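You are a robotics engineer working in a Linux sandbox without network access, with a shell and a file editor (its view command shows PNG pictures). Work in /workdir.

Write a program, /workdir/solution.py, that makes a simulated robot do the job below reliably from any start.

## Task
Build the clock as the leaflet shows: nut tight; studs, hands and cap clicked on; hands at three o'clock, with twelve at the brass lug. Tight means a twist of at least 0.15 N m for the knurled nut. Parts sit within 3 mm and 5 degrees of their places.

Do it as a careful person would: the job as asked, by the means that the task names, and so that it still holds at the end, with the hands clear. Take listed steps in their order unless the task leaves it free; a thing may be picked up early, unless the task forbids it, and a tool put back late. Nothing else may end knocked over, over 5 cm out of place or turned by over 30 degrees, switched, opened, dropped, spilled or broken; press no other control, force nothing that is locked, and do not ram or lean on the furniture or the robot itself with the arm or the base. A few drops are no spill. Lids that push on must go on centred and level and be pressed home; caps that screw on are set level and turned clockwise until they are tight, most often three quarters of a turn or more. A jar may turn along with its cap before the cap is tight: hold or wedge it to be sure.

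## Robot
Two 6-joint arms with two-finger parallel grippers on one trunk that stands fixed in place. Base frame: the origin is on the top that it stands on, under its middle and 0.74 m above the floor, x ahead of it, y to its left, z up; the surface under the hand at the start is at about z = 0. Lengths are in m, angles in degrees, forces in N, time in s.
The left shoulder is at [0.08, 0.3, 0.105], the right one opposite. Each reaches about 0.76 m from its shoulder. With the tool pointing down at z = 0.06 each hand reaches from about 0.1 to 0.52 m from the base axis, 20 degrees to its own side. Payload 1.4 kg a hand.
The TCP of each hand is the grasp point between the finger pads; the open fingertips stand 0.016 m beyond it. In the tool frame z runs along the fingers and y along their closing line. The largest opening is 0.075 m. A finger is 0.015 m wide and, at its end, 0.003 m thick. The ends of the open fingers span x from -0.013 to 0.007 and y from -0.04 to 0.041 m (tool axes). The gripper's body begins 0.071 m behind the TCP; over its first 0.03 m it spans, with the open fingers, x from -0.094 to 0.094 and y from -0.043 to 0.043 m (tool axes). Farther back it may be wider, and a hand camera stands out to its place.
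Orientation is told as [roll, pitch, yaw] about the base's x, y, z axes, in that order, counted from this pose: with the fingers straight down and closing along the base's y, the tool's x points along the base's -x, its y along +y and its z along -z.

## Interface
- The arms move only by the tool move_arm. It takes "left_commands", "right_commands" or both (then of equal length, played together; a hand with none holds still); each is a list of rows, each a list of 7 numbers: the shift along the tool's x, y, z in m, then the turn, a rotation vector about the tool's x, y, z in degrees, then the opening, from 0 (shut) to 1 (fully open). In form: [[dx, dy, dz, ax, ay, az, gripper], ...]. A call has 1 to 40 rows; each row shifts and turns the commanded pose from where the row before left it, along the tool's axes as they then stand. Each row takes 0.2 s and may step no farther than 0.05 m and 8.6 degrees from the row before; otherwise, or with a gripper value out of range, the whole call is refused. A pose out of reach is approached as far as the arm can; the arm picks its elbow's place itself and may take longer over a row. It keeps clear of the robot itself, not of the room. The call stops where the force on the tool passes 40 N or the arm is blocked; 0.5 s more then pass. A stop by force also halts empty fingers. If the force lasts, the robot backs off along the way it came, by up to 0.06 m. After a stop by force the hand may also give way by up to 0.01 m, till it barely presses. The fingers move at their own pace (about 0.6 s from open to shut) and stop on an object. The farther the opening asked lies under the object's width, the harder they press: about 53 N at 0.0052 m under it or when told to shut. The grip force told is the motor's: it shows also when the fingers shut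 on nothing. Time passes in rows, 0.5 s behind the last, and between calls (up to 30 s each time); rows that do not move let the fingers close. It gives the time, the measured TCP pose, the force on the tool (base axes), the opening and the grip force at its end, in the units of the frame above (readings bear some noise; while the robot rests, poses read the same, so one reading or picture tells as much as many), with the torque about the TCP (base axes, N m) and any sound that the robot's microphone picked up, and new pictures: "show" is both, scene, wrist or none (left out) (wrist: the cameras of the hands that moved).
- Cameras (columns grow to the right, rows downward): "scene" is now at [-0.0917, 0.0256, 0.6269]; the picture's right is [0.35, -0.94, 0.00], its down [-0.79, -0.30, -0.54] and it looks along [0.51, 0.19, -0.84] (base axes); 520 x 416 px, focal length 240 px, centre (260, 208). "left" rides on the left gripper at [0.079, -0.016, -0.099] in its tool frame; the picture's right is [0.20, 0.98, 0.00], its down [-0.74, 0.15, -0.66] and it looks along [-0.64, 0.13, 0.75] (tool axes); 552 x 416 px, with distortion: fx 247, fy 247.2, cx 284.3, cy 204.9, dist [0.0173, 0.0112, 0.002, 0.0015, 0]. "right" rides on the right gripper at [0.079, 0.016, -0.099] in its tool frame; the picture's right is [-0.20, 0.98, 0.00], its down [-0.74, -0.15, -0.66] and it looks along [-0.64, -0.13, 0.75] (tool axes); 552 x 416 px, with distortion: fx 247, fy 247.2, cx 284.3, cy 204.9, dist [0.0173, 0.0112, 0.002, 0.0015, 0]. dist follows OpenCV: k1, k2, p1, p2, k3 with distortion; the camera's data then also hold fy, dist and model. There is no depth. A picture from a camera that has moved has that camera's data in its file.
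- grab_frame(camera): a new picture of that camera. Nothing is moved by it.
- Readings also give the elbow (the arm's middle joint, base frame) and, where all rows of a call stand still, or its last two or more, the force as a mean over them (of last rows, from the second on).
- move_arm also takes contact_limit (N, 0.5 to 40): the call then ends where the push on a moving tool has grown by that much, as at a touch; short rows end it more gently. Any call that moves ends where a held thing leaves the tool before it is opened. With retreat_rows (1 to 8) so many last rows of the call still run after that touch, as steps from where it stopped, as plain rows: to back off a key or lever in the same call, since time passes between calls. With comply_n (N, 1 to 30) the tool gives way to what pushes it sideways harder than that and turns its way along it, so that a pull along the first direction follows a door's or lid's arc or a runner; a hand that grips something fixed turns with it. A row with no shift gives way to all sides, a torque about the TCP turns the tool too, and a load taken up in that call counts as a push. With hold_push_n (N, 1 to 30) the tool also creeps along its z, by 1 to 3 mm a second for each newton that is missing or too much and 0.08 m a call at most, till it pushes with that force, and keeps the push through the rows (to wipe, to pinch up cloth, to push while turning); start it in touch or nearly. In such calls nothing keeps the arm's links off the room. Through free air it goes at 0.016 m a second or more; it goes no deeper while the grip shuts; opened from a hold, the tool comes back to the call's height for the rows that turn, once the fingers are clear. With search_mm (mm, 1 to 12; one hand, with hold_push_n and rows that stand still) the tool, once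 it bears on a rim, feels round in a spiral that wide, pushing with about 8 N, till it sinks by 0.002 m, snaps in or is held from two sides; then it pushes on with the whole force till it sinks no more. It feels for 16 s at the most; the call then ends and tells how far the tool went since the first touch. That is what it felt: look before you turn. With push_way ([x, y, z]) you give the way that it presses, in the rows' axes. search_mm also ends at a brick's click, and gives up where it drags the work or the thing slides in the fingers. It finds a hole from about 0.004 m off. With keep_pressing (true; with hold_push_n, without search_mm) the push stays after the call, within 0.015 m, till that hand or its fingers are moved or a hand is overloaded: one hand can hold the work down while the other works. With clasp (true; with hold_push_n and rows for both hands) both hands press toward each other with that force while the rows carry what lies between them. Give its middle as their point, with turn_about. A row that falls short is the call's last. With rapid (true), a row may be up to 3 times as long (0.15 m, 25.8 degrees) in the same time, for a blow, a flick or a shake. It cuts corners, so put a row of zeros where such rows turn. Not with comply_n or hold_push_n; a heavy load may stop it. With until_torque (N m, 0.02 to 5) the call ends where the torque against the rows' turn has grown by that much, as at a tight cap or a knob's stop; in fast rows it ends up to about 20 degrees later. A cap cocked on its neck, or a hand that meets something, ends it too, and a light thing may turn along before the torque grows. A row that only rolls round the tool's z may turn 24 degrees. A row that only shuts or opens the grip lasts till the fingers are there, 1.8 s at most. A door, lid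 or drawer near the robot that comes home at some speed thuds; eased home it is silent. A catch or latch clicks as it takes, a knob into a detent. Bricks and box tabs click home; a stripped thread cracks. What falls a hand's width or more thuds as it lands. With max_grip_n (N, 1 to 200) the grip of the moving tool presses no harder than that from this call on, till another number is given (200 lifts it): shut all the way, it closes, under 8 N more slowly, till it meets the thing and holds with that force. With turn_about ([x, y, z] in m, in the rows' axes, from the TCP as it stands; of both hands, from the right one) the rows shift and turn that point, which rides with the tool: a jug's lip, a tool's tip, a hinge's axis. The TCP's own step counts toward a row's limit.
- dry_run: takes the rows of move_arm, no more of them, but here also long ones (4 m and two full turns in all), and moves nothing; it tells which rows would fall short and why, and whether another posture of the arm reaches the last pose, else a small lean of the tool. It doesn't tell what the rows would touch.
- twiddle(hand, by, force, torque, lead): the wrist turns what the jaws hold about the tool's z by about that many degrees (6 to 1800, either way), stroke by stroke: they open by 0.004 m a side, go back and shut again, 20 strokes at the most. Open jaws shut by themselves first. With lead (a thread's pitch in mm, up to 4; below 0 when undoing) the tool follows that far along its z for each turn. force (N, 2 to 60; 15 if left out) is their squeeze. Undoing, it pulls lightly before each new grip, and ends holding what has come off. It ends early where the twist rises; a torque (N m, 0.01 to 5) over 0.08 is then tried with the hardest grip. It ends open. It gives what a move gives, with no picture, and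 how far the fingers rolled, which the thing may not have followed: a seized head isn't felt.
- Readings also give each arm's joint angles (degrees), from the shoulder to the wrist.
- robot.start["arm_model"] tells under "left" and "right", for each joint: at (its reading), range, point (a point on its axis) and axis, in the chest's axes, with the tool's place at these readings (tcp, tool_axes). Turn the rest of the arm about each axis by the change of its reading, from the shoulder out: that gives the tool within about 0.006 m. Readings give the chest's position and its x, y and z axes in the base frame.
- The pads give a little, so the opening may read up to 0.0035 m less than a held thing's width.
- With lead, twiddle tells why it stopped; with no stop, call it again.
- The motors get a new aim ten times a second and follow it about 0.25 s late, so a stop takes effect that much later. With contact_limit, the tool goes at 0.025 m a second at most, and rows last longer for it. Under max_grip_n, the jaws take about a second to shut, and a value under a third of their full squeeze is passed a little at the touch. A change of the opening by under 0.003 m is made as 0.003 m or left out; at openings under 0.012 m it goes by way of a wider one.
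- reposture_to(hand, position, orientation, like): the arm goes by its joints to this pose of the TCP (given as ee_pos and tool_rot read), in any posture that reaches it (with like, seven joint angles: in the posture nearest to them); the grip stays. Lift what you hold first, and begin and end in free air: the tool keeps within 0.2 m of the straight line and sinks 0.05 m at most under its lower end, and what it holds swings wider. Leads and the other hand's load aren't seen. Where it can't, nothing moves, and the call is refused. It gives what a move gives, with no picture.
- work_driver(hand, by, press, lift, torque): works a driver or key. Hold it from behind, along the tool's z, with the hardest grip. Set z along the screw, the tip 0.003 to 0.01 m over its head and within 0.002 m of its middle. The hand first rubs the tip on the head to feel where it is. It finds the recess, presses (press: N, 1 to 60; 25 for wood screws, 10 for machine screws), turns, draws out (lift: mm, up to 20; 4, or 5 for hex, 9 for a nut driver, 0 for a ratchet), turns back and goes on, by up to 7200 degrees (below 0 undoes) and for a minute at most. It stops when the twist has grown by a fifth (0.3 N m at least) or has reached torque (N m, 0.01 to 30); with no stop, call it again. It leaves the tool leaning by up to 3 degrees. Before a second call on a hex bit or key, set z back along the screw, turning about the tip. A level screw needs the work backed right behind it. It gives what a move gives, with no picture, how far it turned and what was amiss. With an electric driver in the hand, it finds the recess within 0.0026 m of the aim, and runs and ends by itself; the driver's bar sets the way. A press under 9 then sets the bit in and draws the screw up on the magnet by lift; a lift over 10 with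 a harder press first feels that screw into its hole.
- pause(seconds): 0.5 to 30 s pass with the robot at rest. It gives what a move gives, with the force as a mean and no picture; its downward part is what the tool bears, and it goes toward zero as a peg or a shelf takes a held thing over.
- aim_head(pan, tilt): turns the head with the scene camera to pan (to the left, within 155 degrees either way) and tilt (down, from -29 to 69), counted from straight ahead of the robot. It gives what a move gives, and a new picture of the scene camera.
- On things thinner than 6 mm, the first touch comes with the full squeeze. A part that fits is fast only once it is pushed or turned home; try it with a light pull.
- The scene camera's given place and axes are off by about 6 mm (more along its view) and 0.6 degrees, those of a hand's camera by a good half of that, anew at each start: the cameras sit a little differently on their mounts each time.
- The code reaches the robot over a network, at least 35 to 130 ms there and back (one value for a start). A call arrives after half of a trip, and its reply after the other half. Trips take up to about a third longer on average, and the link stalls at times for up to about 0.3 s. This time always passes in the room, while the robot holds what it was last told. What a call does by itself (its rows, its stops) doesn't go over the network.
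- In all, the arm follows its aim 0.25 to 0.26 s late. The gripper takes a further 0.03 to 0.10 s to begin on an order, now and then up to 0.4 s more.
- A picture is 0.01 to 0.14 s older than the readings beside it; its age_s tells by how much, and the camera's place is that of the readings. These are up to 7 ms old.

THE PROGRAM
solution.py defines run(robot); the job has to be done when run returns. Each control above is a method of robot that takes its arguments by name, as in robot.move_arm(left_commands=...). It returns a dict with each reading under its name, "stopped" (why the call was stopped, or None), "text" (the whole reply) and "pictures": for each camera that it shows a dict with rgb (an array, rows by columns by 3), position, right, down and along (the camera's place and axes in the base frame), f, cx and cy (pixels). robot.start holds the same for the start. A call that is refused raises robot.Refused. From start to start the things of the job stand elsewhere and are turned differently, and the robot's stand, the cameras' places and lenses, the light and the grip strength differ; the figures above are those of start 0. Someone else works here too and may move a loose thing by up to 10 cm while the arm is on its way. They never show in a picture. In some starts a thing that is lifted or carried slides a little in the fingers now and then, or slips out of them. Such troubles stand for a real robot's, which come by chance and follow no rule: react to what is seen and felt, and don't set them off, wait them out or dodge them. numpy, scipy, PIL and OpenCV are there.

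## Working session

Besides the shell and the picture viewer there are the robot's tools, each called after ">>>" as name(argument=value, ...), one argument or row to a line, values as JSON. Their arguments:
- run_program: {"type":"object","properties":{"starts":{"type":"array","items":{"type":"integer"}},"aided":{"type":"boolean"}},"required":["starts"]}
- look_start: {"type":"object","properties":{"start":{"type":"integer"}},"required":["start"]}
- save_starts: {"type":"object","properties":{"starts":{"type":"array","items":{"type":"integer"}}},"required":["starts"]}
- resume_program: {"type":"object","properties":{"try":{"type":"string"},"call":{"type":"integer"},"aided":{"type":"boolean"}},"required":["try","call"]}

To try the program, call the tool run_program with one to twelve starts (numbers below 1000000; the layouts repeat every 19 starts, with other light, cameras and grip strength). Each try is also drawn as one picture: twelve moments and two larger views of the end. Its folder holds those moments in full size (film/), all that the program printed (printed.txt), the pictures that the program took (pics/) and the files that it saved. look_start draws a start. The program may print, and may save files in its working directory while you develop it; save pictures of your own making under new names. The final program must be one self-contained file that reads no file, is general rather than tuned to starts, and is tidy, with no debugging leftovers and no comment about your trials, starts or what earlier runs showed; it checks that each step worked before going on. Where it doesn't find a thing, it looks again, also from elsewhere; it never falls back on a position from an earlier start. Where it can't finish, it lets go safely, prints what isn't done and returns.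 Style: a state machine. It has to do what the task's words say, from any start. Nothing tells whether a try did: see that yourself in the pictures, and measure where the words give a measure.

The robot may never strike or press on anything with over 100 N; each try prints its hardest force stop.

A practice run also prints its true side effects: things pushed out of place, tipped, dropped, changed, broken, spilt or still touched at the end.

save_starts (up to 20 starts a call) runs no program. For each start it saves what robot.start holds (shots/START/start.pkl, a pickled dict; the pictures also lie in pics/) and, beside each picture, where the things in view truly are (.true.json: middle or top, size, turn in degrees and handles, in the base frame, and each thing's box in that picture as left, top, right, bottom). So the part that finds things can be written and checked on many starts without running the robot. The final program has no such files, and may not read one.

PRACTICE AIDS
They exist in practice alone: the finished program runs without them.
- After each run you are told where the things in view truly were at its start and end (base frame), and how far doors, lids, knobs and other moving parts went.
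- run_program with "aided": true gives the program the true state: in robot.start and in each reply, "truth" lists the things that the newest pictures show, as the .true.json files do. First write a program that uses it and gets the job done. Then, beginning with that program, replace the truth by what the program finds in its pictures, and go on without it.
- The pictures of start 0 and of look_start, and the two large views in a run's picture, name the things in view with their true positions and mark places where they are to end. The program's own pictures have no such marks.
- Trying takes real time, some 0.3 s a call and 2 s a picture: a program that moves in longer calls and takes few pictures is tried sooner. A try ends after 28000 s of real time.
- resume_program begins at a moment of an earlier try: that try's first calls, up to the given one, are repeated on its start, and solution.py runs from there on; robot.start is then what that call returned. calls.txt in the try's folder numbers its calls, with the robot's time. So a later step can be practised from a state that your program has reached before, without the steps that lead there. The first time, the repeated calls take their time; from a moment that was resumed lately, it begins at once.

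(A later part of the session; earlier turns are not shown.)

```bash
cd /workdir && cat src/c_models.py src/d_arm.py
```

```text
# ---------------------------------------------------------------- what the things look like (sizes in mm)

PAINT = {name: np.array(rgb, float) for name, rgb in dict(
    table=(118, 135, 103), wood=(132, 109, 69), wall=(104, 93, 60), floor=(100, 80, 50), dark=(44, 33, 22),
    grey=(120, 122, 109), brass=(112, 85, 24), black=(42, 43, 38), blue=(28, 54, 76), hole=(30, 33, 27),
    board=(83, 65, 43), edge=(60, 56, 38), white=(155, 159, 142), steel=(85, 89, 78), red=(145, 43, 35),
    yellow=(165, 138, 40), orange=(134, 91, 46), mirror=(60, 62, 56)).items()}

FLOOR, GUIDE_TOP, RIM, FACE_TOP, PIN_TOP = 10, 19, 26, 34, 41
COLLAR_TOP, SLEEVE_TOP, SHAFT_TOP = 45, 52, 63
PINS = [(64, 0), (0, -64), (-64, 0), (0, 64)]
FINGERTIP = 15


def sheet(outline, z):
    return np.c_[outline, np.full(len(outline), z)] * MM


def prism(outline, low, high):
    return np.vstack([sheet(outline, low), sheet(outline, high)])


def ring(radius, x=0.0, y=0.0):
    angles = np.linspace(0, 2 * np.pi, 96 if radius > 20 else 32, endpoint=False)
    return np.c_[x + radius * np.cos(angles), y + radius * np.sin(angles)]


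def oblong(x0, x1, y0, y1):
    return np.array([(x0, y0), (x1, y0), (x1, y1), (x0, y1)], float)


def cylinder(radius, low, high, x=0.0, y=0.0):
    return prism(ring(radius, x, y), low, high)


def domed(radius, low, shoulder, top_radius, top, x=0.0, y=0.0):
    return np.vstack([cylinder(radius, low, shoulder, x, y), sheet(ring(top_radius, x, y), top)])


def block(x0, x1, y0, y1, low, high):
    return prism(oblong(x0, x1, y0, y1), low, high)


def placed(solids, pose):
    return [solid._replace(corners=carry(pose, solid.corners)) for solid in solids]


def untraced(solids):
    return [solid._replace(traced=False) for solid in solids]


def clock_hand(paint, length, shoulder, half_width):
    outline = np.array([(0, -half_width), (shoulder, -half_width), (length, 0), (shoulder, half_width),
                        (0, half_width)])
    return [Solid(prism(outline, 2, 4.7), paint), Solid(cylinder(8, 0, 6), paint)]


CLAMPS = ([Solid(sheet(oblong(70, 112, -13, 13), 2.5), 'brass')]
          + [Solid(sheet(oblong(84, 116, 12.8 * side, 28.8 * side), 7.5), 'grey') for side in (-1, 1)]
          + [Solid(carry(turn(z=angle * DEG), sheet(oblong(73, 89, -16, 16), 7.5)), 'grey')
             for angle in (60, 180, 300)])
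TUB = [Solid(cylinder(72, 0, RIM), 'wall', False), Solid(sheet(ring(60), RIM), 'floor', False)]
GUIDES = [Solid(block(x0 * along - 4, 36.2 * along - 4, y0 * across, 32.2 * across, FLOOR + 0.6, GUIDE_TOP), 'dark')
          for along in (-1, 1) for across in (-1, 1) for x0, y0 in ((32.6, 15.2), (20.8, 28.6))]
RIM_BAND = [Solid(sheet(np.vstack([ring(72), [(72, 0), (56.7, 0)], ring(56.7)[::-1]]), RIM), 'wood', convex=False)]
CASE_PINS = [Solid(domed(2.8, RIM, PIN_TOP - 0.5, 1.8, PIN_TOP + 0.5, x, y), 'brass') for x, y in PINS]
CASE = CLAMPS + TUB + GUIDES + RIM_BAND + CASE_PINS
BOARD = [Solid(block(-90, 90, -81.5, 81.5, 0, 7), 'edge', False),
         Solid(sheet(oblong(-90, 90, -81.5, 81.5), 7), 'board')]
MOVEMENT_BOX = [Solid(block(-35.45, 27.4, -27.5, 27.5, 0.4, 16), 'black'),
                Solid(sheet(np.array([(25.7, 0), (15.2, 7.3), (15.2, -7.3)]), 16), 'white'),
                Solid(sheet(oblong(-33.6, -19.2, -12.3, 24.8), 16), 'grey'),
                Solid(sheet(oblong(-33.6, -19.2, -24.8, -12.3), 16), 'orange')]
SPINDLE = [Solid(cylinder(4.75, 16, 34.8), 'brass'), Solid(cylinder(3.25, 34.8, 41.6), 'white'),
           Solid(cylinder(2, 41.6, 52.9), 'steel')]
MOVEMENT = MOVEMENT_BOX + SPINDLE
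FACE = ([Solid(cylinder(85, 0, 8), 'blue')] + [Solid(sheet(ring(3.6, x, y), 8), 'hole') for x, y in PINS]
        + [Solid(sheet(ring(20), 8), 'white', False), Solid(sheet(ring(5.3), 8), 'hole')])
WASHER = [Solid(sheet(ring(13.8), 3), 'mirror')]
NUT = [Solid(cylinder(11.3, 0, 6), 'brass')]
STUD = [Solid(domed(6.8, 0, 8.8, 5.5, 10), 'brass')]
HOUR_HAND = clock_hand('yellow', 42, 30, 6)
MINUTE_HAND = clock_hand('red', 68, 55.5, 4.5)
CAP = [Solid(domed(6.2, 0, 6.7, 5.1, 8.3), 'white')]

Part = namedtuple('Part', 'model width hold stock seat ledges sink')
"""width: between the fingers; hold: of the fingertips above its bottom; stock: its place on the peg board;
seat: its place in the case; ledges: heights above the seat where it can catch on its way down;
sink: how far it slips past the last ledge before it needs a push or a turn."""
PARTS = {
    'movement': Part(MOVEMENT, 56, 3, None, at(0, 0, FLOOR), (9,), 7),
    'face': Part(FACE, 8, 2, None, at(0, 0, RIM), (), 0),
    'washer': Part(WASHER, 28, 0, at(-60, 58.8, 16), at(0, 0, FACE_TOP), (29, 18, 11), 6),
    'nut': Part(NUT, 23, 1.5, at(0, 58.8, 16), at(0, 0, 37), (26, 15), 9),
    **{'stud at %d' % hour: Part(STUD, 14, 3.5, at(x, -61.4, 16), at(*pin, FACE_TOP), (7,), 4)
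       for hour, x, pin in zip((12, 3, 6, 9), (-66, -22, 22, 66), PINS)},
    'hour hand': Part(HOUR_HAND, 16, 1.5, at(-70, 18.4, 16), at(0, 0, COLLAR_TOP, -90), (18, 7), 4),
    'minute hand': Part(MINUTE_HAND, 16, 2, at(60, -21.4, 16, 180), at(0, 0, SLEEVE_TOP), (11,), 6),
    'cap': Part(CAP, 12, 3.5, at(60, 58.8, 16), at(0, 0, 58), (5,), 3)}
HANDS = ('hour hand', 'minute hand')
POINTED = ('movement', *HANDS)


def clock(fitted):
    """The case with these parts on it."""
    def seated(name):
        return placed(PARTS[name].model, PARTS[name].seat) if name in fitted else []

    def spindle(index, low):
        piece = placed(SPINDLE, PARTS['movement'].seat)[index]
        return [piece._replace(corners=np.maximum(piece.corners, (-1, -1, low * MM)))]

    if 'face' not in fitted:
        return CLAMPS + TUB + GUIDES + RIM_BAND + seated('movement') + CASE_PINS
    solids = seated('face')
    for name, (x, y) in zip(list(PARTS)[4:8], PINS):
        solids += seated(name) or [Solid(domed(2.8, FACE_TOP, PIN_TOP - 0.5, 1.8, PIN_TOP + 0.5, x, y), 'brass')]
    solids += seated('washer') + (seated('nut') or spindle(0, 37 if 'washer' in fitted else FACE_TOP))
    solids += seated('hour hand') or spindle(1, COLLAR_TOP)
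    return solids + seated('minute hand') + (seated('cap') or spindle(2, 58 if 'minute hand' in fitted else 0))


def fingertips(opening):
    """The ends of both fingers, in the tool frame."""
    corners = [(6.5, 0, 13.5), (5, 0, 15), (-5.4, 0, 15), (6.5, 2.4, 13.5), (5, 2.4, 15), (-5.4, 2.4, 15),
               (6.5, 0, -10), (-26.8, 0, -10), (5.9, 7, -10), (-26.8, 9, -10)]
    return [Solid(np.array([(x, side * (opening / 2 / MM + 0.2 + y), z) for x, y, z in corners]) * MM, 'black')
            for side in (-1, 1)]


def gripper_shape(opening, tips=True):
    """Convex pieces of the gripper, in the tool frame."""
    pieces = [block(-90, 20, -65, 65, -100, -58)]
    sections = [(-10, -28, 9), (-30, -46, 16), (-60, -60, 27)]
    for side in (-1, 1):
        for pair in zip(sections, sections[1:]):
            pieces.append(np.array([(x, side * (opening / 2 / MM + y), z) for z, far, thick in pair
                                    for x in (7, far) for y in (0, thick)]) * MM)
    return pieces + [solid.corners for solid in fingertips(opening) if tips]


# ---------------------------------------------------------------- the arms and their calibration

POSE_UNITS = np.array([MM, MM, MM, DEG, DEG, DEG])
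FULL_OPENING = 0.075
ROLLS = np.array(sorted(range(-105, 106, 15), key=abs)) * DEG


class Setback(Exception):
    """A step has not worked out; the message tells what was seen or felt."""


def upright(tip, yaw, lean=0.0):
    """The tool pose with the fingertips at tip, the camera looking along yaw, the fingers leaning that way."""
    return frame(tip) @ turn(z=yaw) @ turn(y=-lean) @ frame(axes=TOOL_DOWN) @ shift(z=-FINGERTIP * MM)


def sideways(tip, yaw, dip, side):
    """The tool pose with one finger above the other, pointing along yaw and down by dip."""
    return upright(tip, yaw, np.pi / 2 - dip) @ turn(z=side * np.pi / 2)


def rim_pinch(face, yaw, dip, side):
    """The tool pose with the fingers above and below the rim of the face, pointing at its middle."""
    return sideways(face[:3, 3] + 0.002 * UP - 0.067 * level(yaw), yaw, dip, side)


def tip_of(tool):
    return carry(tool, (0, 0, FINGERTIP * MM))


class Arm:
    """One arm. Poses are true poses: `errors` holds what is known of how its readings are off
    (six joint offsets, a shift of the whole arm, and the shift and turn of its camera's mount)."""

    ERROR_SPREAD = np.r_[np.array([0.6, 0.7, 0.7, 3, 3, 3]) * DEG, [4 * MM] * 6, [0.4 * DEG] * 3]
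    STIFFNESS = np.array([80, 80, 80, 10, 10, 10])
    WRIST = np.array([-44, 0, -166]) * MM
    HULL = np.array([(-12, 0, -25, 24), (-25, 0, -55, 34), (-30, 0, -85, 40), (-60, 0, -85, 40), (-44, 0, -130, 38),
                     (-44, 0, -170, 45), (30, 0, -110, 25), (80, 0, -105, 30)]) * MM

    def __init__(self, robot, side):
        self.robot, self.side, self.reply = robot, side, robot.start
        model, chest = robot.start['arm_model'][side], np.array(robot.start['chest position'])
        self.real = [i for i, axis in enumerate(model['axis']) if norm(axis) > 0.5]
        self.first = np.radians(model['at'])[self.real]
        self.limits = np.radians(model['range'])[self.real]
        self.pivots = np.array(model['point'])[self.real] + chest
        self.axes = np.array([np.array(model['axis'][i]) / norm(model['axis'][i]) for i in self.real])
        self.first_tool = frame(np.array(model['tcp']) + chest, square_up(model['tool_axes']))
        self.mount = inverse(self.read_tool()) @ Picture(robot.start['pictures'][side]).pose
        self.errors = np.zeros(15)
        self.aim = self.read_tool()
        self.trim = np.zeros(6)
        self.grip = 1.0
        self.load = (0.0, np.zeros(3))
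        self.heard = ''
        self.joints = self.first
        self._note(robot.start)

    # -- kinematics

    def _links(self, joints):
        axes, place = np.eye(3), np.zeros(3)
        pivots, directions = np.empty((6, 3)), np.empty((6, 3))
        for i in range(6):
            pivots[i], directions[i] = axes @ self.pivots[i] + place, axes @ self.axes[i]
            axes = axes @ rotation(self.axes[i] * (joints[i] - self.first[i]))
            place = pivots[i] - axes @ self.pivots[i]
        return frame(place, axes) @ self.first_tool, pivots, directions

    def chain(self, joints):
        """The tool pose at these joint angles, and the Jacobian."""
        tool, pivots, directions = self._links(joints)
        return tool, np.vstack([np.cross(directions, tool[:3, 3] - pivots).T, directions.T])

    def hull(self, joints):
        """Balls (x, y, z, radius) that fill the hand, then the forearm, then the upper arm."""
        tool, pivots, _ = self._links(joints)
        links = np.vstack([np.linspace(pivots[3], pivots[2], 6), np.linspace(pivots[2], pivots[1], 6)])
        return np.vstack([np.c_[carry(tool, self.HULL[:, :3]), self.HULL[:, 3]], np.c_[links, [0.045] * 12]])

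    def unchain(self, tool, joints):
        """Joint angles near the given ones that give this tool pose, or None."""
        for _ in range(25):
            now, jacobian = self.chain(joints)
            miss = np.r_[tool[:3, 3] - now[:3, 3], rotation_vector(tool @ now.T)]
            if np.abs(miss).max() < 2e-5:
                return joints
            step = jacobian.T @ np.linalg.solve(jacobian @ jacobian.T + 1e-6 * np.eye(6), miss)
            joints = joints + step * min(1, 0.4 / np.abs(step).max())
        return None

    def _offsets(self, joints, errors):
        """Joint offsets, with the wrist's sag under the gripper's weight, and the arm's shift."""
        tool, jacobian = self.chain(joints)
        lever = -(jacobian[2] + np.cross(jacobian[3:].T, tool[:3, :3] @ (-0.044, 0, -0.1))[:, 2])
        sag = np.array([0, 0, 0, 0.1, 0.05, 0]) * lever
        drift = self.chain(self.first + errors[:6])[0][:3, 3] - self.first_tool[:3, 3]
        return errors[:6] + sag, errors[6:9] - drift

    def tool_at(self, joints, errors=None):
        offsets, moved = self._offsets(joints, self.errors if errors is None else errors)
        return frame(moved) @ self.chain(joints + offsets)[0]

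    def camera_at(self, joints, errors):
        return self.tool_at(joints, errors) @ nudge(np.eye(4), errors[9:]) @ self.mount

    def solve(self, tool, seed=None):
        """The joint readings at which the tool truly has this pose, or None."""
        joints = self.joints if seed is None else seed
        for _ in range(2):
            offsets, moved = self._offsets(joints, self.errors)
            joints = self.unchain(frame(-moved) @ tool, joints + offsets)
            if joints is None:
                return None
            joints = joints - offsets
        return joints

    def margin(self, joints):
        """How far the joints are from their nearest limit."""
        if joints is None:
            return -np.pi
        return float(np.minimum(joints - self.limits[:, 0], self.limits[:, 1] - joints).min())

    def bearing(self, point):
        return float(np.arctan2(point[1] - self.pivots[0, 1], point[0] - self.pivots[0, 0]))

    def posture(self, tool):
        """The joint readings for a pose, with the elbow up."""
        bearing = self.bearing(carry(tool, self.WRIST))
        local = rotation((0, 0, -bearing)) @ tool[:3, :3]
        pitch, swerve = np.arctan2(local[0, 2], local[2, 2]) % (2 * np.pi), np.arcsin(np.clip(local[1, 2], -1, 1))
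        roll = heading(rotation((swerve, 0, 0)) @ rotation((0, -pitch, 0)) @ local)
        seed = np.array([bearing, 0.5, 1.6, pitch - 2.1, np.pi / 2 - swerve, roll])
        if abs(roll) > self.limits[5, 1] + 5 * DEG:
            return None
        return self.solve(tool, seed)

    def drawn_in(self, joints):
        """The posture with the same hand, lifted and close to the shoulder."""
        inward = joints.copy()
        inward[1:4] = 7 * DEG, 93 * DEG, joints[1:4].sum() - 100 * DEG
        return np.clip(inward, self.limits[:, 0] + 4 * DEG, self.limits[:, 1] - 4 * DEG)

    # -- readings

    def read_tool(self):
        angles = Rotation.from_euler('xyz', self.reply[self.side + '_tool_rot'], degrees=True)
        return frame(self.reply[self.side + '_ee_pos'], angles.as_matrix() @ TOOL_DOWN)

    def _note(self, reply):
        self.reply = reply
        self.heard += str(reply.get('heard') or '')
        rough = np.radians(reply[self.side + '_joint angles'])[self.real]
        exact = self.unchain(self.read_tool(), rough)
        self.joints = rough if exact is None else exact

    @property
    def tool(self):
        return self.tool_at(self.joints)

    @property
    def opening(self):
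        return self.reply[self.side + '_opening']

    def look(self):
        reply = self.robot.grab_frame(camera=self.side)
        picture = Picture(reply['pictures'][self.side])
        picture.joints, picture.pose = self.joints, self.camera_at(self.joints, self.errors)
        picture.cover = [carry(self.tool, piece) for piece in gripper_shape(self.opening)]
        return picture

    # -- moving

    def _send(self, aims, rest=1, **options):
        """Send the arm through these poses of its readings. False where a torque asked for has ended it."""
        rows, last = [], self.aim
        for aim in aims:
            step = difference(last, aim)
            pieces = int(max(norm(step[:3]) / 0.045, norm(step[3:]) / (8.4 * DEG))) + 1
            rows += [nudge(last, step * piece / pieces) for piece in range(1, pieces + 1)]
            last = aim
        rows += [last] * rest
        for first in range(0, len(rows), 40):
            commands = []
            for row in rows[first:first + 40]:
                step = difference(self.aim, row)
                commands.append([*map(float, step[:3]), *map(float, np.degrees(step[3:])), self.grip])
                self.aim = row
            self._note(self.robot.move_arm(**{self.side + '_commands': commands}, **options))
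            stopped = self.reply['stopped'] or ('out of reach' if 'out of reach' in self.reply['text'] else None)
            if stopped:
                self.aim = self.read_tool()
                if 'torque grew' in stopped:
                    return False
                raise Setback('the %s hand did not get there (%s)' % (self.side, stopped))
        return True

    def _aim_for(self, joints, push=0.0):
        """What to command so that the soft joints come to these readings, bearing the load and pressing down."""
        tool, jacobian = self.chain(joints)
        wrench = sum(force * np.r_[UP, np.cross(tool[:3, :3] @ point, UP)]
                     for force, point in (self.load, (-push, (0, 0, FINGERTIP * MM))))
        return self.chain(joints + self.trim + jacobian.T @ wrench / self.STIFFNESS)[0]

    def glide(self, *tools, pace=0.02, push=0.0, **options):
        """Go straight from pose to pose, pace at most in a row; with push, pressing down by that force."""
        joints, aims = self.joints, [self.aim]
        for tool in tools:
            joints = self.solve(tool, joints)
            if self.margin(joints) < 0:
                raise Setback('the %s hand cannot reach the place' % self.side)
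            start, step = aims[-1], difference(aims[-1], self._aim_for(joints, push))
            count = int(max(norm(step[:3]) / pace, norm(step[3:]) / (8.3 * DEG))) + 1
            aims += [nudge(start, step * i / count) for i in range(1, count + 1)]
        return self._send(aims[1:], **options)

    def swing(self, *postures):
        """Go from posture to posture by way of the joints, and no lower than the straight lines between them."""
        aims, self.trim = [], np.zeros(6)
        for start, end in zip((self.joints, *postures), postures):
            ends = self.chain(start)[0], self.chain(end)[0]
            count = int(max(norm(difference(*ends)[:3]) / 0.022, np.abs(end - start).max() / (5.5 * DEG))) + 2
            for share in np.arange(1, count + 1) / count:
                share = share - 0.6 * np.sin(2 * np.pi * share) / (2 * np.pi)
                between = start + (end - start) * share
                tool = self.chain(between)[0]
                dip = ends[0][2, 3] * (1 - share) + ends[1][2, 3] * share - tool[2, 3]
                raised = self.unchain(shift(z=max(0, dip)) @ tool, between)
                aims.append(self._aim_for(raised if self.margin(raised) > 2 * DEG else between))
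        self._send(aims)

    def correct(self, tool, gain=0.5):
        """Allow from now on for how far the joints' friction has left the tool from this pose."""
        self.trim = np.clip(self.trim + gain * (self.solve(tool) - self.joints), -1.5 * DEG, 1.5 * DEG)

    def settle(self, tool, within=0.6 * MM):
        """Go to a pose close by, again and again until the fingertips are there."""
        for _ in range(6):
            self.glide(tool, pace=0.01, rest=0)
            miss = tip_of(self.tool) - tip_of(tool)
            log('   settle', (miss / MM).round(1))
            if max(norm(miss[:2]), 0.7 * abs(miss[2])) < within:
                return True
            self.correct(tool)
        return False

    def lower(self, tool, heights=(10, 4), within=0.6 * MM):
        """Come down to a pose in steps (mm above it), correcting on the way."""
        for height in heights:
            stop = shift(z=height * MM) @ tool
            self.glide(stop, pace=0.01, rest=0)
            self.correct(stop)
        return self.settle(tool, within)

    def set_grip(self, width, wait=True):
        self.grip = float(np.clip(width / FULL_OPENING, 0, 1))
        if wait:
            self._send([], rest=3)

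    def holds(self, width):
        return self.grip == 0 and -3.6 * MM < self.opening - width < 1.2 * MM


class Calibration:
    """A Kalman filter over both arms' errors and the places of the things that stand still."""

    def __init__(self, arms):
        self.arms = {arm.side: (arm, slice(15 * i, 15 * i + 15)) for i, arm in enumerate(arms)}
        self.state = np.zeros(30)
        self.doubt = np.diag(np.tile(Arm.ERROR_SPREAD, 2) ** 2)
        self.marks = {}

    def add_mark(self, name, pose):
        """Start, or start again, to follow a thing that lies flat on the table."""
        if name not in self.marks:
            self.marks[name] = slice(len(self.state), len(self.state) + 3)
            self.state, self.doubt = np.pad(self.state, (0, 3)), np.pad(self.doubt, (0, 3))
        own = self.marks[name]
        self.state[own] = *pose[:2, 3], heading(pose)
        self.doubt[own], self.doubt[:, own] = 0, 0
        self.doubt[own, own] = np.diag([15 * MM, 15 * MM, 4 * DEG]) ** 2

    def loosen(self, name):
        """Allow for a thing having been nudged."""
        self.doubt[self.marks[name], self.marks[name]] += np.diag([2 * MM, 2 * MM, 1.5 * DEG]) ** 2

    def mark(self, name, state=None):
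        x, y, yaw = (self.state if state is None else state)[self.marks[name]]
        return shift(x, y) @ turn(z=yaw)

    def _update(self, misfit, noise):
        state = self.state
        for _ in range(2):
            now = misfit(state)
            rates = np.array([misfit(state + 1e-5 * unit) - now for unit in np.eye(len(state))]).T / 1e-5
            spread = rates @ self.doubt @ rates.T + noise
            gain = self.doubt @ rates.T @ np.linalg.inv(spread)
            surprise = now + rates @ (self.state - state)
            state = self.state - gain @ surprise
        if surprise @ np.linalg.solve(spread, surprise) > 60:
            return False
        self.state, self.doubt = state, self.doubt - gain @ spread @ gain.T
        for arm, own in self.arms.values():
            arm.errors = self.state[own].copy()
        return True

    def saw_mark(self, arm, name, picture, fit):
        own, seen = self.arms[arm.side][1], inverse(picture.pose) @ fit.pose
        noise = np.linalg.inv(fit.weight + np.eye(6)) + np.diag(([0.5, 0.5, 0.3, 0.15, 0.15, 0.2] * POSE_UNITS) ** 2)
        return self._update(lambda state: difference(self.mark(name, state),
                                                     arm.camera_at(picture.joints, state[own]) @ seen), noise)

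    def saw_fingers(self, arm, picture, fit):
        own, seen = self.arms[arm.side][1], inverse(picture.pose) @ fit.pose
        noise = 2 * np.linalg.inv(fit.weight[:3, :3] + np.eye(3)) + np.eye(3) * (0.15 * MM) ** 2
        return self._update(lambda state: (nudge(np.eye(4), state[own][9:]) @ arm.mount @ seen)[:3, 3], noise)
```

```bash
cd /workdir && cat src/c_survey.py src/e_bench.py src/f_rig.py
```

```text
# ---------------------------------------------------------------- finding things roughly, by colour and outline

def colour_mask(picture, kind):
    """Where the picture shows one kind of surface."""
    rgb = picture.rgb + 2
    red, blue, light = np.log(rgb[..., 0] / rgb[..., 1]), np.log(rgb[..., 2] / rgb[..., 1]), rgb.mean(2)
    masks = {'brown': (red > 0.06) & (blue < -0.25) & (light > 30),
             'blue': (blue - red > 0.25) & (red < -0.2),
             'black': (light < 62) & (abs(red) < 0.2) & (abs(blue + 0.1) < 0.25),
             'pale': (light > 85) & (red > -0.075) & (blue > -0.22)}
    return masks[kind] & ~cover_mask(picture)


def find_outline(picture, kind, outline, height, headings=(0,), area=(0.1, 0.62, -0.42, 0.48), count=3):
    """Poses at which an outline (mm) lying at this height is filled and its surroundings are not, the best first."""
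    cell = 3 * MM
    reach = int(np.abs(outline).max() * 1.42 * MM / cell) + 8
    xs, ys = (np.arange(low - reach * cell, high + reach * cell, cell) for low, high in (area[:2], area[2:]))
    pixels = picture.project(np.stack(np.meshgrid(xs, ys, [height * MM], indexing='ij'), -1)[:, :, 0])
    plan = picture.sample(pixels, colour_mask(picture, kind).astype(np.float32)) * picture.inside(pixels)
    scores = []
    for yaw in headings:
        inner = np.zeros((2 * reach + 1, 2 * reach + 1), np.uint8)
        fill(inner, (outline @ rotation((0, 0, yaw))[:2, :2].T * MM / cell)[:, ::-1] + reach, 1)
        outer = cv2.dilate(inner, cv2.getStructuringElement(cv2.MORPH_ELLIPSE, (13, 13))) - inner
        scores.append(cv2.filter2D(plan, -1, inner / inner.sum() - outer / outer.sum())[reach:-reach, reach:-reach])
    best, found = np.max(scores, 0), []
    for _ in range(count):
        i, j = np.unravel_index(best.argmax(), best.shape)
        yaw = headings[np.argmax([score[i, j] for score in scores])]
        found.append((float(best[i, j]), shift(xs[i + reach], ys[j + reach]) @ turn(z=yaw)))
        cv2.circle(best, (int(j), int(i)), reach // 2, -1, -1)
    return found


OUTLINES = {'case': ('brown', ring(73), 20, [0]),
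            'board': ('brown', oblong(-90, 90, -81.5, 81.5), 7, np.arange(-180, 0, 3) * DEG),
            'face': ('blue', ring(85), 36, [0]),
            'movement': ('black', oblong(-33, 33, -30, 30), 10, np.arange(0, 90, 15) * DEG),
            'leaflet': ('pale', oblong(0, 30, -215, 215), 0, np.arange(-30, 31, 2) * DEG)}

# ---------------------------------------------------------------- the work bench: keeping clear, and getting about

POSTS = {'case': [(0, 0, 73, RIM + 1), (95, 0, 30, 9)] + [(x, y, 5, PIN_TOP + 1) for x, y in PINS],
         'board': [(0, 0, 88, 8)] + [(x, y, 30, 8) for x in (-66, 66) for y in (-58, 58)]
         + [(*part.stock[:2, 3] / MM, 14, 26) for part in PARTS.values() if part.stock is not None]
         + [(x, y, 8, 22) for x, y in ((-50, 18), (-35, 18), (40, -21), (20, -21), (0, -21))],
         'face': [(0, 0, 86, 39)], 'puck': [(0, 0, 44, 31)], 'movement': [(-4, 0, 43, 17), (0, 0, 6, 54)], 'leaflet': []}
POSTS_ON_CASE = {'movement': (0, 0, 8, 65), 'face': (0, 0, 86, 45), 'hour hand': (0, -20, 24, 54),
                 'minute hand': (30, 0, 40, 60)}
LAYING_DIP, LAYING_HEIGHT = 9 * DEG, 49 * MM


class Bench:
    """Both arms, and the places of the things on the table."""

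    def __init__(self, robot):
        self.robot = robot
        self.left, self.right = Arm(robot, 'left'), Arm(robot, 'right')
        self.places = {}
        self.fitted = []

    @property
    def case(self):
        return self.places['case']

    def other(self, arm):
        return self.right if arm is self.left else self.left

    def place_of(self, name):
        return self.places[name] if name in self.places else self.places['board'] @ PARTS[name].stock

    def posts(self, without=()):
        """Upright cylinders (x, y, radius, top) round the things on the table."""
        found = []
        for name, pose in self.places.items():
            shapes = POSTS.get(name, [(0, 0, 16, 11)])
            if name == 'case':
                shapes = shapes + [POSTS_ON_CASE[part] for part in self.fitted if part in POSTS_ON_CASE]
            if name not in without:
                found += [(*carry(pose, (x * MM, y * MM, 0))[:2], radius * MM, top * MM)
                          for x, y, radius, top in shapes]
        return np.array(found).reshape(-1, 4)

    def headroom(self, arm, joints):
        """How far the hand and forearm keep from what is tall: the leaflet, the wall and the robot itself."""
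        hull = arm.hull(joints)
        hand, moving, upper = hull[:len(arm.HULL)], hull[:len(arm.HULL) + 4], hull[-5:]
        trunk = np.array([(0, 0, 0.05, 1)] + [(*each.pivots[0, :2], 0.065, 0.15) for each in (self.left, self.right)])
        gaps = [post_gaps(moving, trunk), ball_gaps(hand, upper), (moving[:, 1] - moving[:, 3] + 0.43).min()]
        if 'leaflet' in self.places:
            x, y, z = carry(inverse(self.places['leaflet']), moving[:, :3]).T
            spare = np.array([12] * 4 + [40] * 2 + [12] * 2 + [40] * 4) * MM
            gaps.append((np.maximum.reduce([0.34 * z - 0.94 * x, abs(y) - 0.21, z - 0.265]) - moving[:, 3] - spare).min())
        return min(gaps)

    def clearance(self, arm, joints, without=()):
        """The same, with the table and the things on it."""
        hand = arm.hull(joints)[:len(arm.HULL)]
        return min(self.headroom(arm, joints), post_gaps(hand, self.posts(without)), (hand[1:, 2] - hand[1:, 3]).min())

    def ease(self, arm, tools, without=()):
        """How much room the arm has at these poses, in mm from things or degrees from its joints' limits."""
        least = 15.0
        for tool in tools:
            joints = arm.posture(tool)
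            if arm.margin(joints) < 3 * DEG:
                return -1.0
            least = min(least, 2 * (arm.margin(joints) / DEG - 3), self.clearance(arm, joints, without) / MM - 2)
        return least

    def aloft(self, arm, tool, height=0.0):
        """A posture with the fingertips at least this high above their place in a pose, leaning out if it is far."""
        tip = tip_of(tool)
        for lean in np.arange(0, 51, 5) * DEG:
            leaning = turn(*(-lean * level(arm.bearing(tip) + np.pi / 2)))
            joints = arm.posture(frame((*tip[:2], max(height, tip[2]))) @ leaning @ frame(-tip) @ tool)
            if arm.margin(joints) > 2.5 * DEG:
                return joints
        return None

    def travel(self, arm, tool, hang=0.0):
        """Go to a pose: high enough over what lies on the way, and drawing the arm in to pass what is tall."""
        goal = self.aloft(arm, tool)
        if goal is None:
            raise Setback('the %s hand cannot reach the place' % arm.side)
        way = np.array([tip_of(arm.tool_at(joints)) for joints in np.linspace(arm.joints, goal, 14)])
        posts = self.posts()
        near = (np.linalg.norm(way[:, None, :2] - posts[:, :2], axis=2) < posts[:, 2] + 0.07).any(0)
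        height = posts[near, 3].max(initial=0.03) + hang + 0.016
        first, last = (joints if raised is None else raised for joints, raised in
                       ((arm.joints, self.aloft(arm, arm.tool, height)), (goal, self.aloft(arm, tool, height))))

        def room(via):
            stops = [first, *via, last]
            return min(0, *(self.headroom(arm, joints) for leg in zip(stops, stops[1:]) for joints in np.linspace(*leg, 12)))

        inward = [arm.drawn_in(first), arm.drawn_in(last)]
        via = max(([], inward[:1], inward[1:], inward), key=lambda via: round(room(via), 3))
        log('travel', arm.side, 'via', len(via), 'room', room(via) / MM, 'height', height / MM)
        stops = [first] * int(way[0, 2] < height - 0.004) + via + [last] * int(way[-1, 2] < height - 0.004)
        arm.swing(*stops, goal)

    def park(self, arm):
        yaw, reach = (70 * DEG, 0.25) if arm is self.left else (-5 * DEG, 0.22)
        goal = upright(arm.pivots[0] * [1, 1, 0] + reach * level(yaw) + 0.13 * UP, yaw)
        if norm(arm.tool[:3, 3] - goal[:3, 3]) > 0.03:
            self.travel(arm, goal)

    def viewpoint(self, arm, point, height, turned=0.0, back=0.0):
        """A pose to look at a point from, the camera turned about it from the arm's bearing; or None."""
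        for extra, short in product(np.array([0, 30, -30, 60, -60, 90, -90, 120, -120]) * DEG, (0, 0.04)):
            yaw = arm.bearing(point) + turned + extra
            tool = upright((*(point[:2] - (back + short) * level(yaw)[:2]), height), yaw)
            joints = self.aloft(arm, tool)
            if joints is not None and self.clearance(arm, joints) > 0.004:
                return tool
        return None

    def view(self, arm, tool):
        self.park(self.other(arm))
        arm.set_grip(FULL_OPENING, wait=False)
        self.travel(arm, tool)
        return arm.look()

    # -- planning

    def grasps(self, arm, name, place, lean=0.0):
        """Tool poses in the frame of a part by which the arm can take it from this place."""
        part = PARTS[name]
        for yaw in (0, np.pi) if name in HANDS else arm.bearing(place[:3, 3]) + ROLLS - heading(place):
            grasp = upright((0, 0, (21 if name == 'movement' else part.hold) * MM), yaw, lean)
            if self.can_take(arm, name, place @ grasp):
                yield grasp

    def can_take(self, arm, name, tool):
        return self.ease(arm, [tool, shift(z=0.03) @ tool], [name]) > 1

    def fitting_grasp(self, name, place):
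        """The grasp by which the left hand can take a part from this place to its seat, or None."""
        if name not in POINTED:
            return next(self.grasps(self.left, name, place), None)
        grasp = upright((-4 * MM * (name == 'movement'), 0, PARTS[name].hold * MM), 0)
        return grasp if self.can_take(self.left, name, place @ grasp) else None

    def free_spots(self, name):
        """Places on the table within reach of both hands, the freest first."""
        grid = np.array(list(product(np.arange(0.12, 0.45, 0.005), np.arange(-0.2, 0.2, 0.005), [0])))
        posts = self.posts([name])
        room = (np.linalg.norm(grid[:, None, :2] - posts[:, :2], axis=2) - posts[:, 2]).min(1)
        reach = np.maximum(*(np.linalg.norm((grid - arm.pivots[0])[:, :2], axis=1) - most
                             for arm, most in ((self.left, 0.41), (self.right, 0.44))))
        merit = np.minimum(room, 0.075) + 0.15 * np.minimum(np.linalg.norm(grid, axis=1), 0.25) - (reach > 0)
        for _ in range(4):
            spot = grid[merit.argmax()]
            merit[np.linalg.norm(grid - spot, axis=1) < 0.025] = -1
            yield spot

    def handover_place(self, arm, name, grasp):
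        """Where the arm can put a part down so that the left hand can take it on to its seat, or None."""
        posts = self.posts([name])
        outline = np.vstack([solid.corners for solid in PARTS[name].model])
        for spot in self.free_spots(name):
            for roll in ROLLS:
                place = frame(spot) @ turn(z=arm.bearing(spot) + roll - heading(grasp @ frame(axes=TOOL_DOWN)))
                if (post_gaps(np.c_[carry(place, outline), np.zeros(len(outline))], posts) > 0.012
                        and self.can_take(arm, name, place @ grasp) and self.fitting_grasp(name, place) is not None):
                    return place
        return None

    def plan_pick(self, name):
        """The arm and grasp to take a part with, and where to put it down if it cannot go straight to its seat."""
        place = self.place_of(name)
        grasp = self.fitting_grasp(name, place)
        if grasp is not None:
            return self.left, grasp, None
        for lean, arm in product(np.array([0, 10, -10, 20, -20, 28, 36, 45]) * DEG, (self.right, self.left)):
            for grasp in self.grasps(arm, name, place, lean):
                handover = self.handover_place(arm, name, grasp)
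                if handover is not None:
                    return arm, grasp, handover
        raise Setback('the %s lies out of reach' % name)

    def plan_face(self):
        """How to carry the face by its rim: the arm, its side, its yaw and dip there, and its yaw at the case."""
        face, plans = self.places['face'], []
        turned = wrap(heading(self.case) - heading(face), np.pi / 2)
        yaws = np.arange(-120, 141, 4) * DEG
        for arm, side in product((self.right, self.left), (1, -1)):
            layings = {}
            for laid in yaws + turned:
                tool = rim_pinch(self.case @ shift(z=LAYING_HEIGHT + 0.012), laid, LAYING_DIP, side)
                layings[laid] = self.ease(arm, [tool, tool @ shift(z=-0.03), shift(z=0.045) @ tool], ['case', 'face'])
            for yaw, dip in product(yaws, np.array([14, 19, 24, 28]) * DEG):
                twists = {laid: abs(laid - yaw - turned) / DEG for laid, room in layings.items() if room > 0}
                if min(twists.values(), default=180) < 40:
                    pinch = rim_pinch(face, yaw, dip, side)
                    ease = self.ease(arm, [pinch, pinch @ shift(z=-0.035), shift(z=0.07) @ pinch], ['face', 'puck'])
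                    plans += [(dip / DEG - min(ease, layings[laid]) + twist + 25 * (twist > 1), (arm, side, yaw, dip, laid))
                              for laid, twist in twists.items() if ease > 0 and twist < 40]
        log('face plans', [(round(c), p[0].side, p[1], *np.degrees(p[2:]).round().astype(int).tolist()) for c, p in sorted(plans, key=lambda plan: plan[0])[:4]])
        if not plans:
            raise Setback('no hand can carry the face to the case')
        return min(plans, key=lambda plan: plan[0])[1]

    def watching(self, arm, point):
        """A pose from which the arm can watch the other one work at a point."""
        busy = self.other(arm).hull(self.other(arm).joints)
        for back, turned in product((0.04, 0.07, 0.1), ROLLS[:7]):
            yaw = arm.bearing(point) + turned
            tool = upright(point - back * level(yaw) + 0.145 * UP, yaw)
            joints = self.aloft(arm, tool)
            if joints is not None and self.clearance(arm, joints) > 0.004 and ball_gaps(arm.hull(joints), busy) > 0.025:
                return tool
        raise Setback('the %s hand has no room to watch' % arm.side)


# ---------------------------------------------------------------- the bench as the cameras see it

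UNSURE = np.array([10, 10, 6, 2, 2, 3]) * POSE_UNITS
KNOWN = np.array([5, 5, 3, 0.8, 0.8, 2]) * POSE_UNITS
LYING = np.array([8, 8, 0.3, 0.1, 0.1, 6]) * POSE_UNITS
SLIPPED = np.array([4, 0.7, 4, 0.5, 6, 1.5]) * POSE_UNITS
SHIFTED = np.array([1, 1, 0.01, 0.01, 0.01, 0.01]) * POSE_UNITS
STOCKED_BOARD = BOARD + [solid for name in HANDS for solid in placed(PARTS[name].model, PARTS[name].stock)]


def fit_face(picture, guess, spread, reach, span=8):
    """The face: first its disc, then the turn at which its four holes show."""
    disc = fit_model(picture, FACE[:1] + FACE[5:], guess, spread, reach)
    holes = recognise(picture, untraced(FACE[:1]) + FACE[1:5], turnings(disc.pose, 2, span), SHIFTED, 2)
    fit = fit_model(picture, FACE, frame(disc.pose[:3, 3], holes.pose[:3, :3]), spread)
    log('face', disc.quality, holes.quality, fit.quality, pp(fit.pose), near('face', fit.pose))
    return fit._replace(quality=min(fit.quality, 2 * holes.quality))


def fit_before(picture, model, guess, spread, reach, scenery):
    """Fit a model that stands out against other solids, which are given in the base frame."""
    return fit_model(picture, untraced(placed(scenery, inverse(guess))) + model, guess, spread, reach)


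class Rig(Bench):
    """Finds things, and learns from them how the arms' readings are off."""

    def __init__(self, robot):
        super().__init__(robot)
        self.calibration = Calibration([self.left, self.right])

    def scan(self, pan):
        """Likely places of the large things, by the head camera."""
        for arm in (self.left, self.right):
            self.park(arm)
        picture = Picture(self.robot.aim_head(pan=pan, tilt=58)['pictures']['scene'])
        for arm in (self.left, self.right):
            picture.cover += [ball[:3] + ball[3] * block(-1, 1, -1, 1, -1, 1) / MM for ball in arm.hull(arm.joints)]
            picture.cover.append(arm.pivots[0] * [1, 1, 0] + block(-60, 55, -110, 110, 0, 30))
        found = {name: find_outline(picture, *how) for name, how in OUTLINES.items()}
        log('scan', {name: [(round(score, 2), *(pose[:2, 3] / MM).round().tolist()) for score, pose in some[:2]] for name, some in found.items()})
        return {name: [pose for score, pose in some if score > 0.2] for name, some in found.items()}

    def see_fingers(self, arm, picture):
        cover, picture.cover = picture.cover, picture.cover[:-2]
        fit = fit_model(picture, fingertips(arm.opening), arm.tool, [4, 4, 4, 0.05, 0.05, 0.05] * POSE_UNITS, reach=16)
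        picture.cover = cover
        log('fingers', arm.side, fit.quality, difference(arm.tool, fit.pose)[:3] / MM)
        return fit.quality > 0.75 and self.calibration.saw_fingers(arm, picture, fit)

    def see_mark(self, arm, picture, name, fit):
        """Take in a fit of the case or the board."""
        log('mark', arm.side, name, fit.quality, difference(self.places[name], fit.pose) / POSE_UNITS)
        if fit.quality < 0.55:
            return False
        if name not in self.calibration.marks:
            self.calibration.add_mark(name, fit.pose)
        taken = self.calibration.saw_mark(arm, name, picture, fit)
        self.places.update({mark: self.calibration.mark(mark) for mark in self.calibration.marks})
        log('   taken', taken, pp(self.places[name]), near(name, self.places[name]))
        return taken

    def study(self, arm, name, views):
        """Look at the case or the board from several sides; tells in how many views it was seen."""
        seen = 0
        for turned, height, back in views:
            tool = self.viewpoint(arm, self.places[name][:3, 3], height, turned * DEG, back)
            if tool is None:
                continue
            picture = self.view(arm, tool)
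            guess, model = self.places[name], CASE if name == 'case' else BOARD
            if name not in self.calibration.marks:
                guesses = turnings(guess, 5) if name == 'case' else [each for quarter in turnings(guess, 90)
                                                                     for each in turnings(quarter, 3, 6)]
                guess = recognise(picture, CASE if name == 'case' else STOCKED_BOARD, guesses, UNSURE, 45).pose
            seen += self.see_mark(arm, picture, name, fit_model(picture, model, guess, UNSURE, 12 if seen else 30))
        return seen

    def scenery(self):
        """What may lie behind a part in a picture, in the base frame."""
        return placed(BOARD, self.places['board']) + placed(clock(self.fitted), self.case)

    def see_part(self, picture, name, guess, reach):
        """Where a part lies that is expected at a pose, or None."""
        fit = fit_before(picture, PARTS[name].model, guess, LYING, reach, self.scenery())
        log('see', name, fit.quality, fit.count, difference(guess, fit.pose) / POSE_UNITS, near(name, fit.pose))
        if fit.quality < 0.6 or fit.count < 12:
            return None
        return frame((*fit.pose[:2, 3], guess[2, 3])) @ turn(z=heading(fit.pose if name in POINTED else guess))

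    def look_at(self, point, height):
        """A picture of a place by the nearer hand that can show it, or None."""
        for arm in sorted((self.left, self.right), key=lambda arm: norm(point - arm.pivots[0]) + 0.1 * (arm is self.right)):
            tool = self.viewpoint(arm, point, height, back=0.01)
            if tool is not None:
                return self.view(arm, tool)
        return None

    def see_clock(self, picture, hidden=()):
        """The case's pose by a picture of it and all that is on it, partly behind solids given in the base frame."""
        model = clock(self.fitted) + untraced(placed(hidden, inverse(self.case)))
        fit = fit_model(picture, model, self.case, KNOWN, 10)
        log('clock', fit.quality, difference(self.case, fit.pose) / POSE_UNITS, near('case', fit.pose))
        if fit.quality < 0.5:
            raise Setback('the clock is not to be seen where it stood')
        return fit

    def follow_case(self, picture, fit):
        self.calibration.loosen('case')
        self.see_mark(self.left, picture, 'case', fit)

    def seat_by_picture(self, picture, name, case, hidden):
        """A part's seat in the case's frame, moved to where the spindle or the pin shows."""
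        seat = PARTS[name].seat
        if name == 'movement':
            return seat
        model = [solid._replace(traced=solid.traced and np.abs(solid.corners - seat[:3, 3])[:, :2].max() < 0.013
                                and solid.paint != 'hole') for solid in clock(self.fitted)]
        fit = fit_model(picture, model + untraced(placed(hidden, inverse(case))), case, SHIFTED)
        log('seat', fit.quality, fit.count, difference(case, fit.pose)[:2] / MM)
        return inverse(case) @ fit.pose @ seat if fit.quality > 0.5 else seat
```

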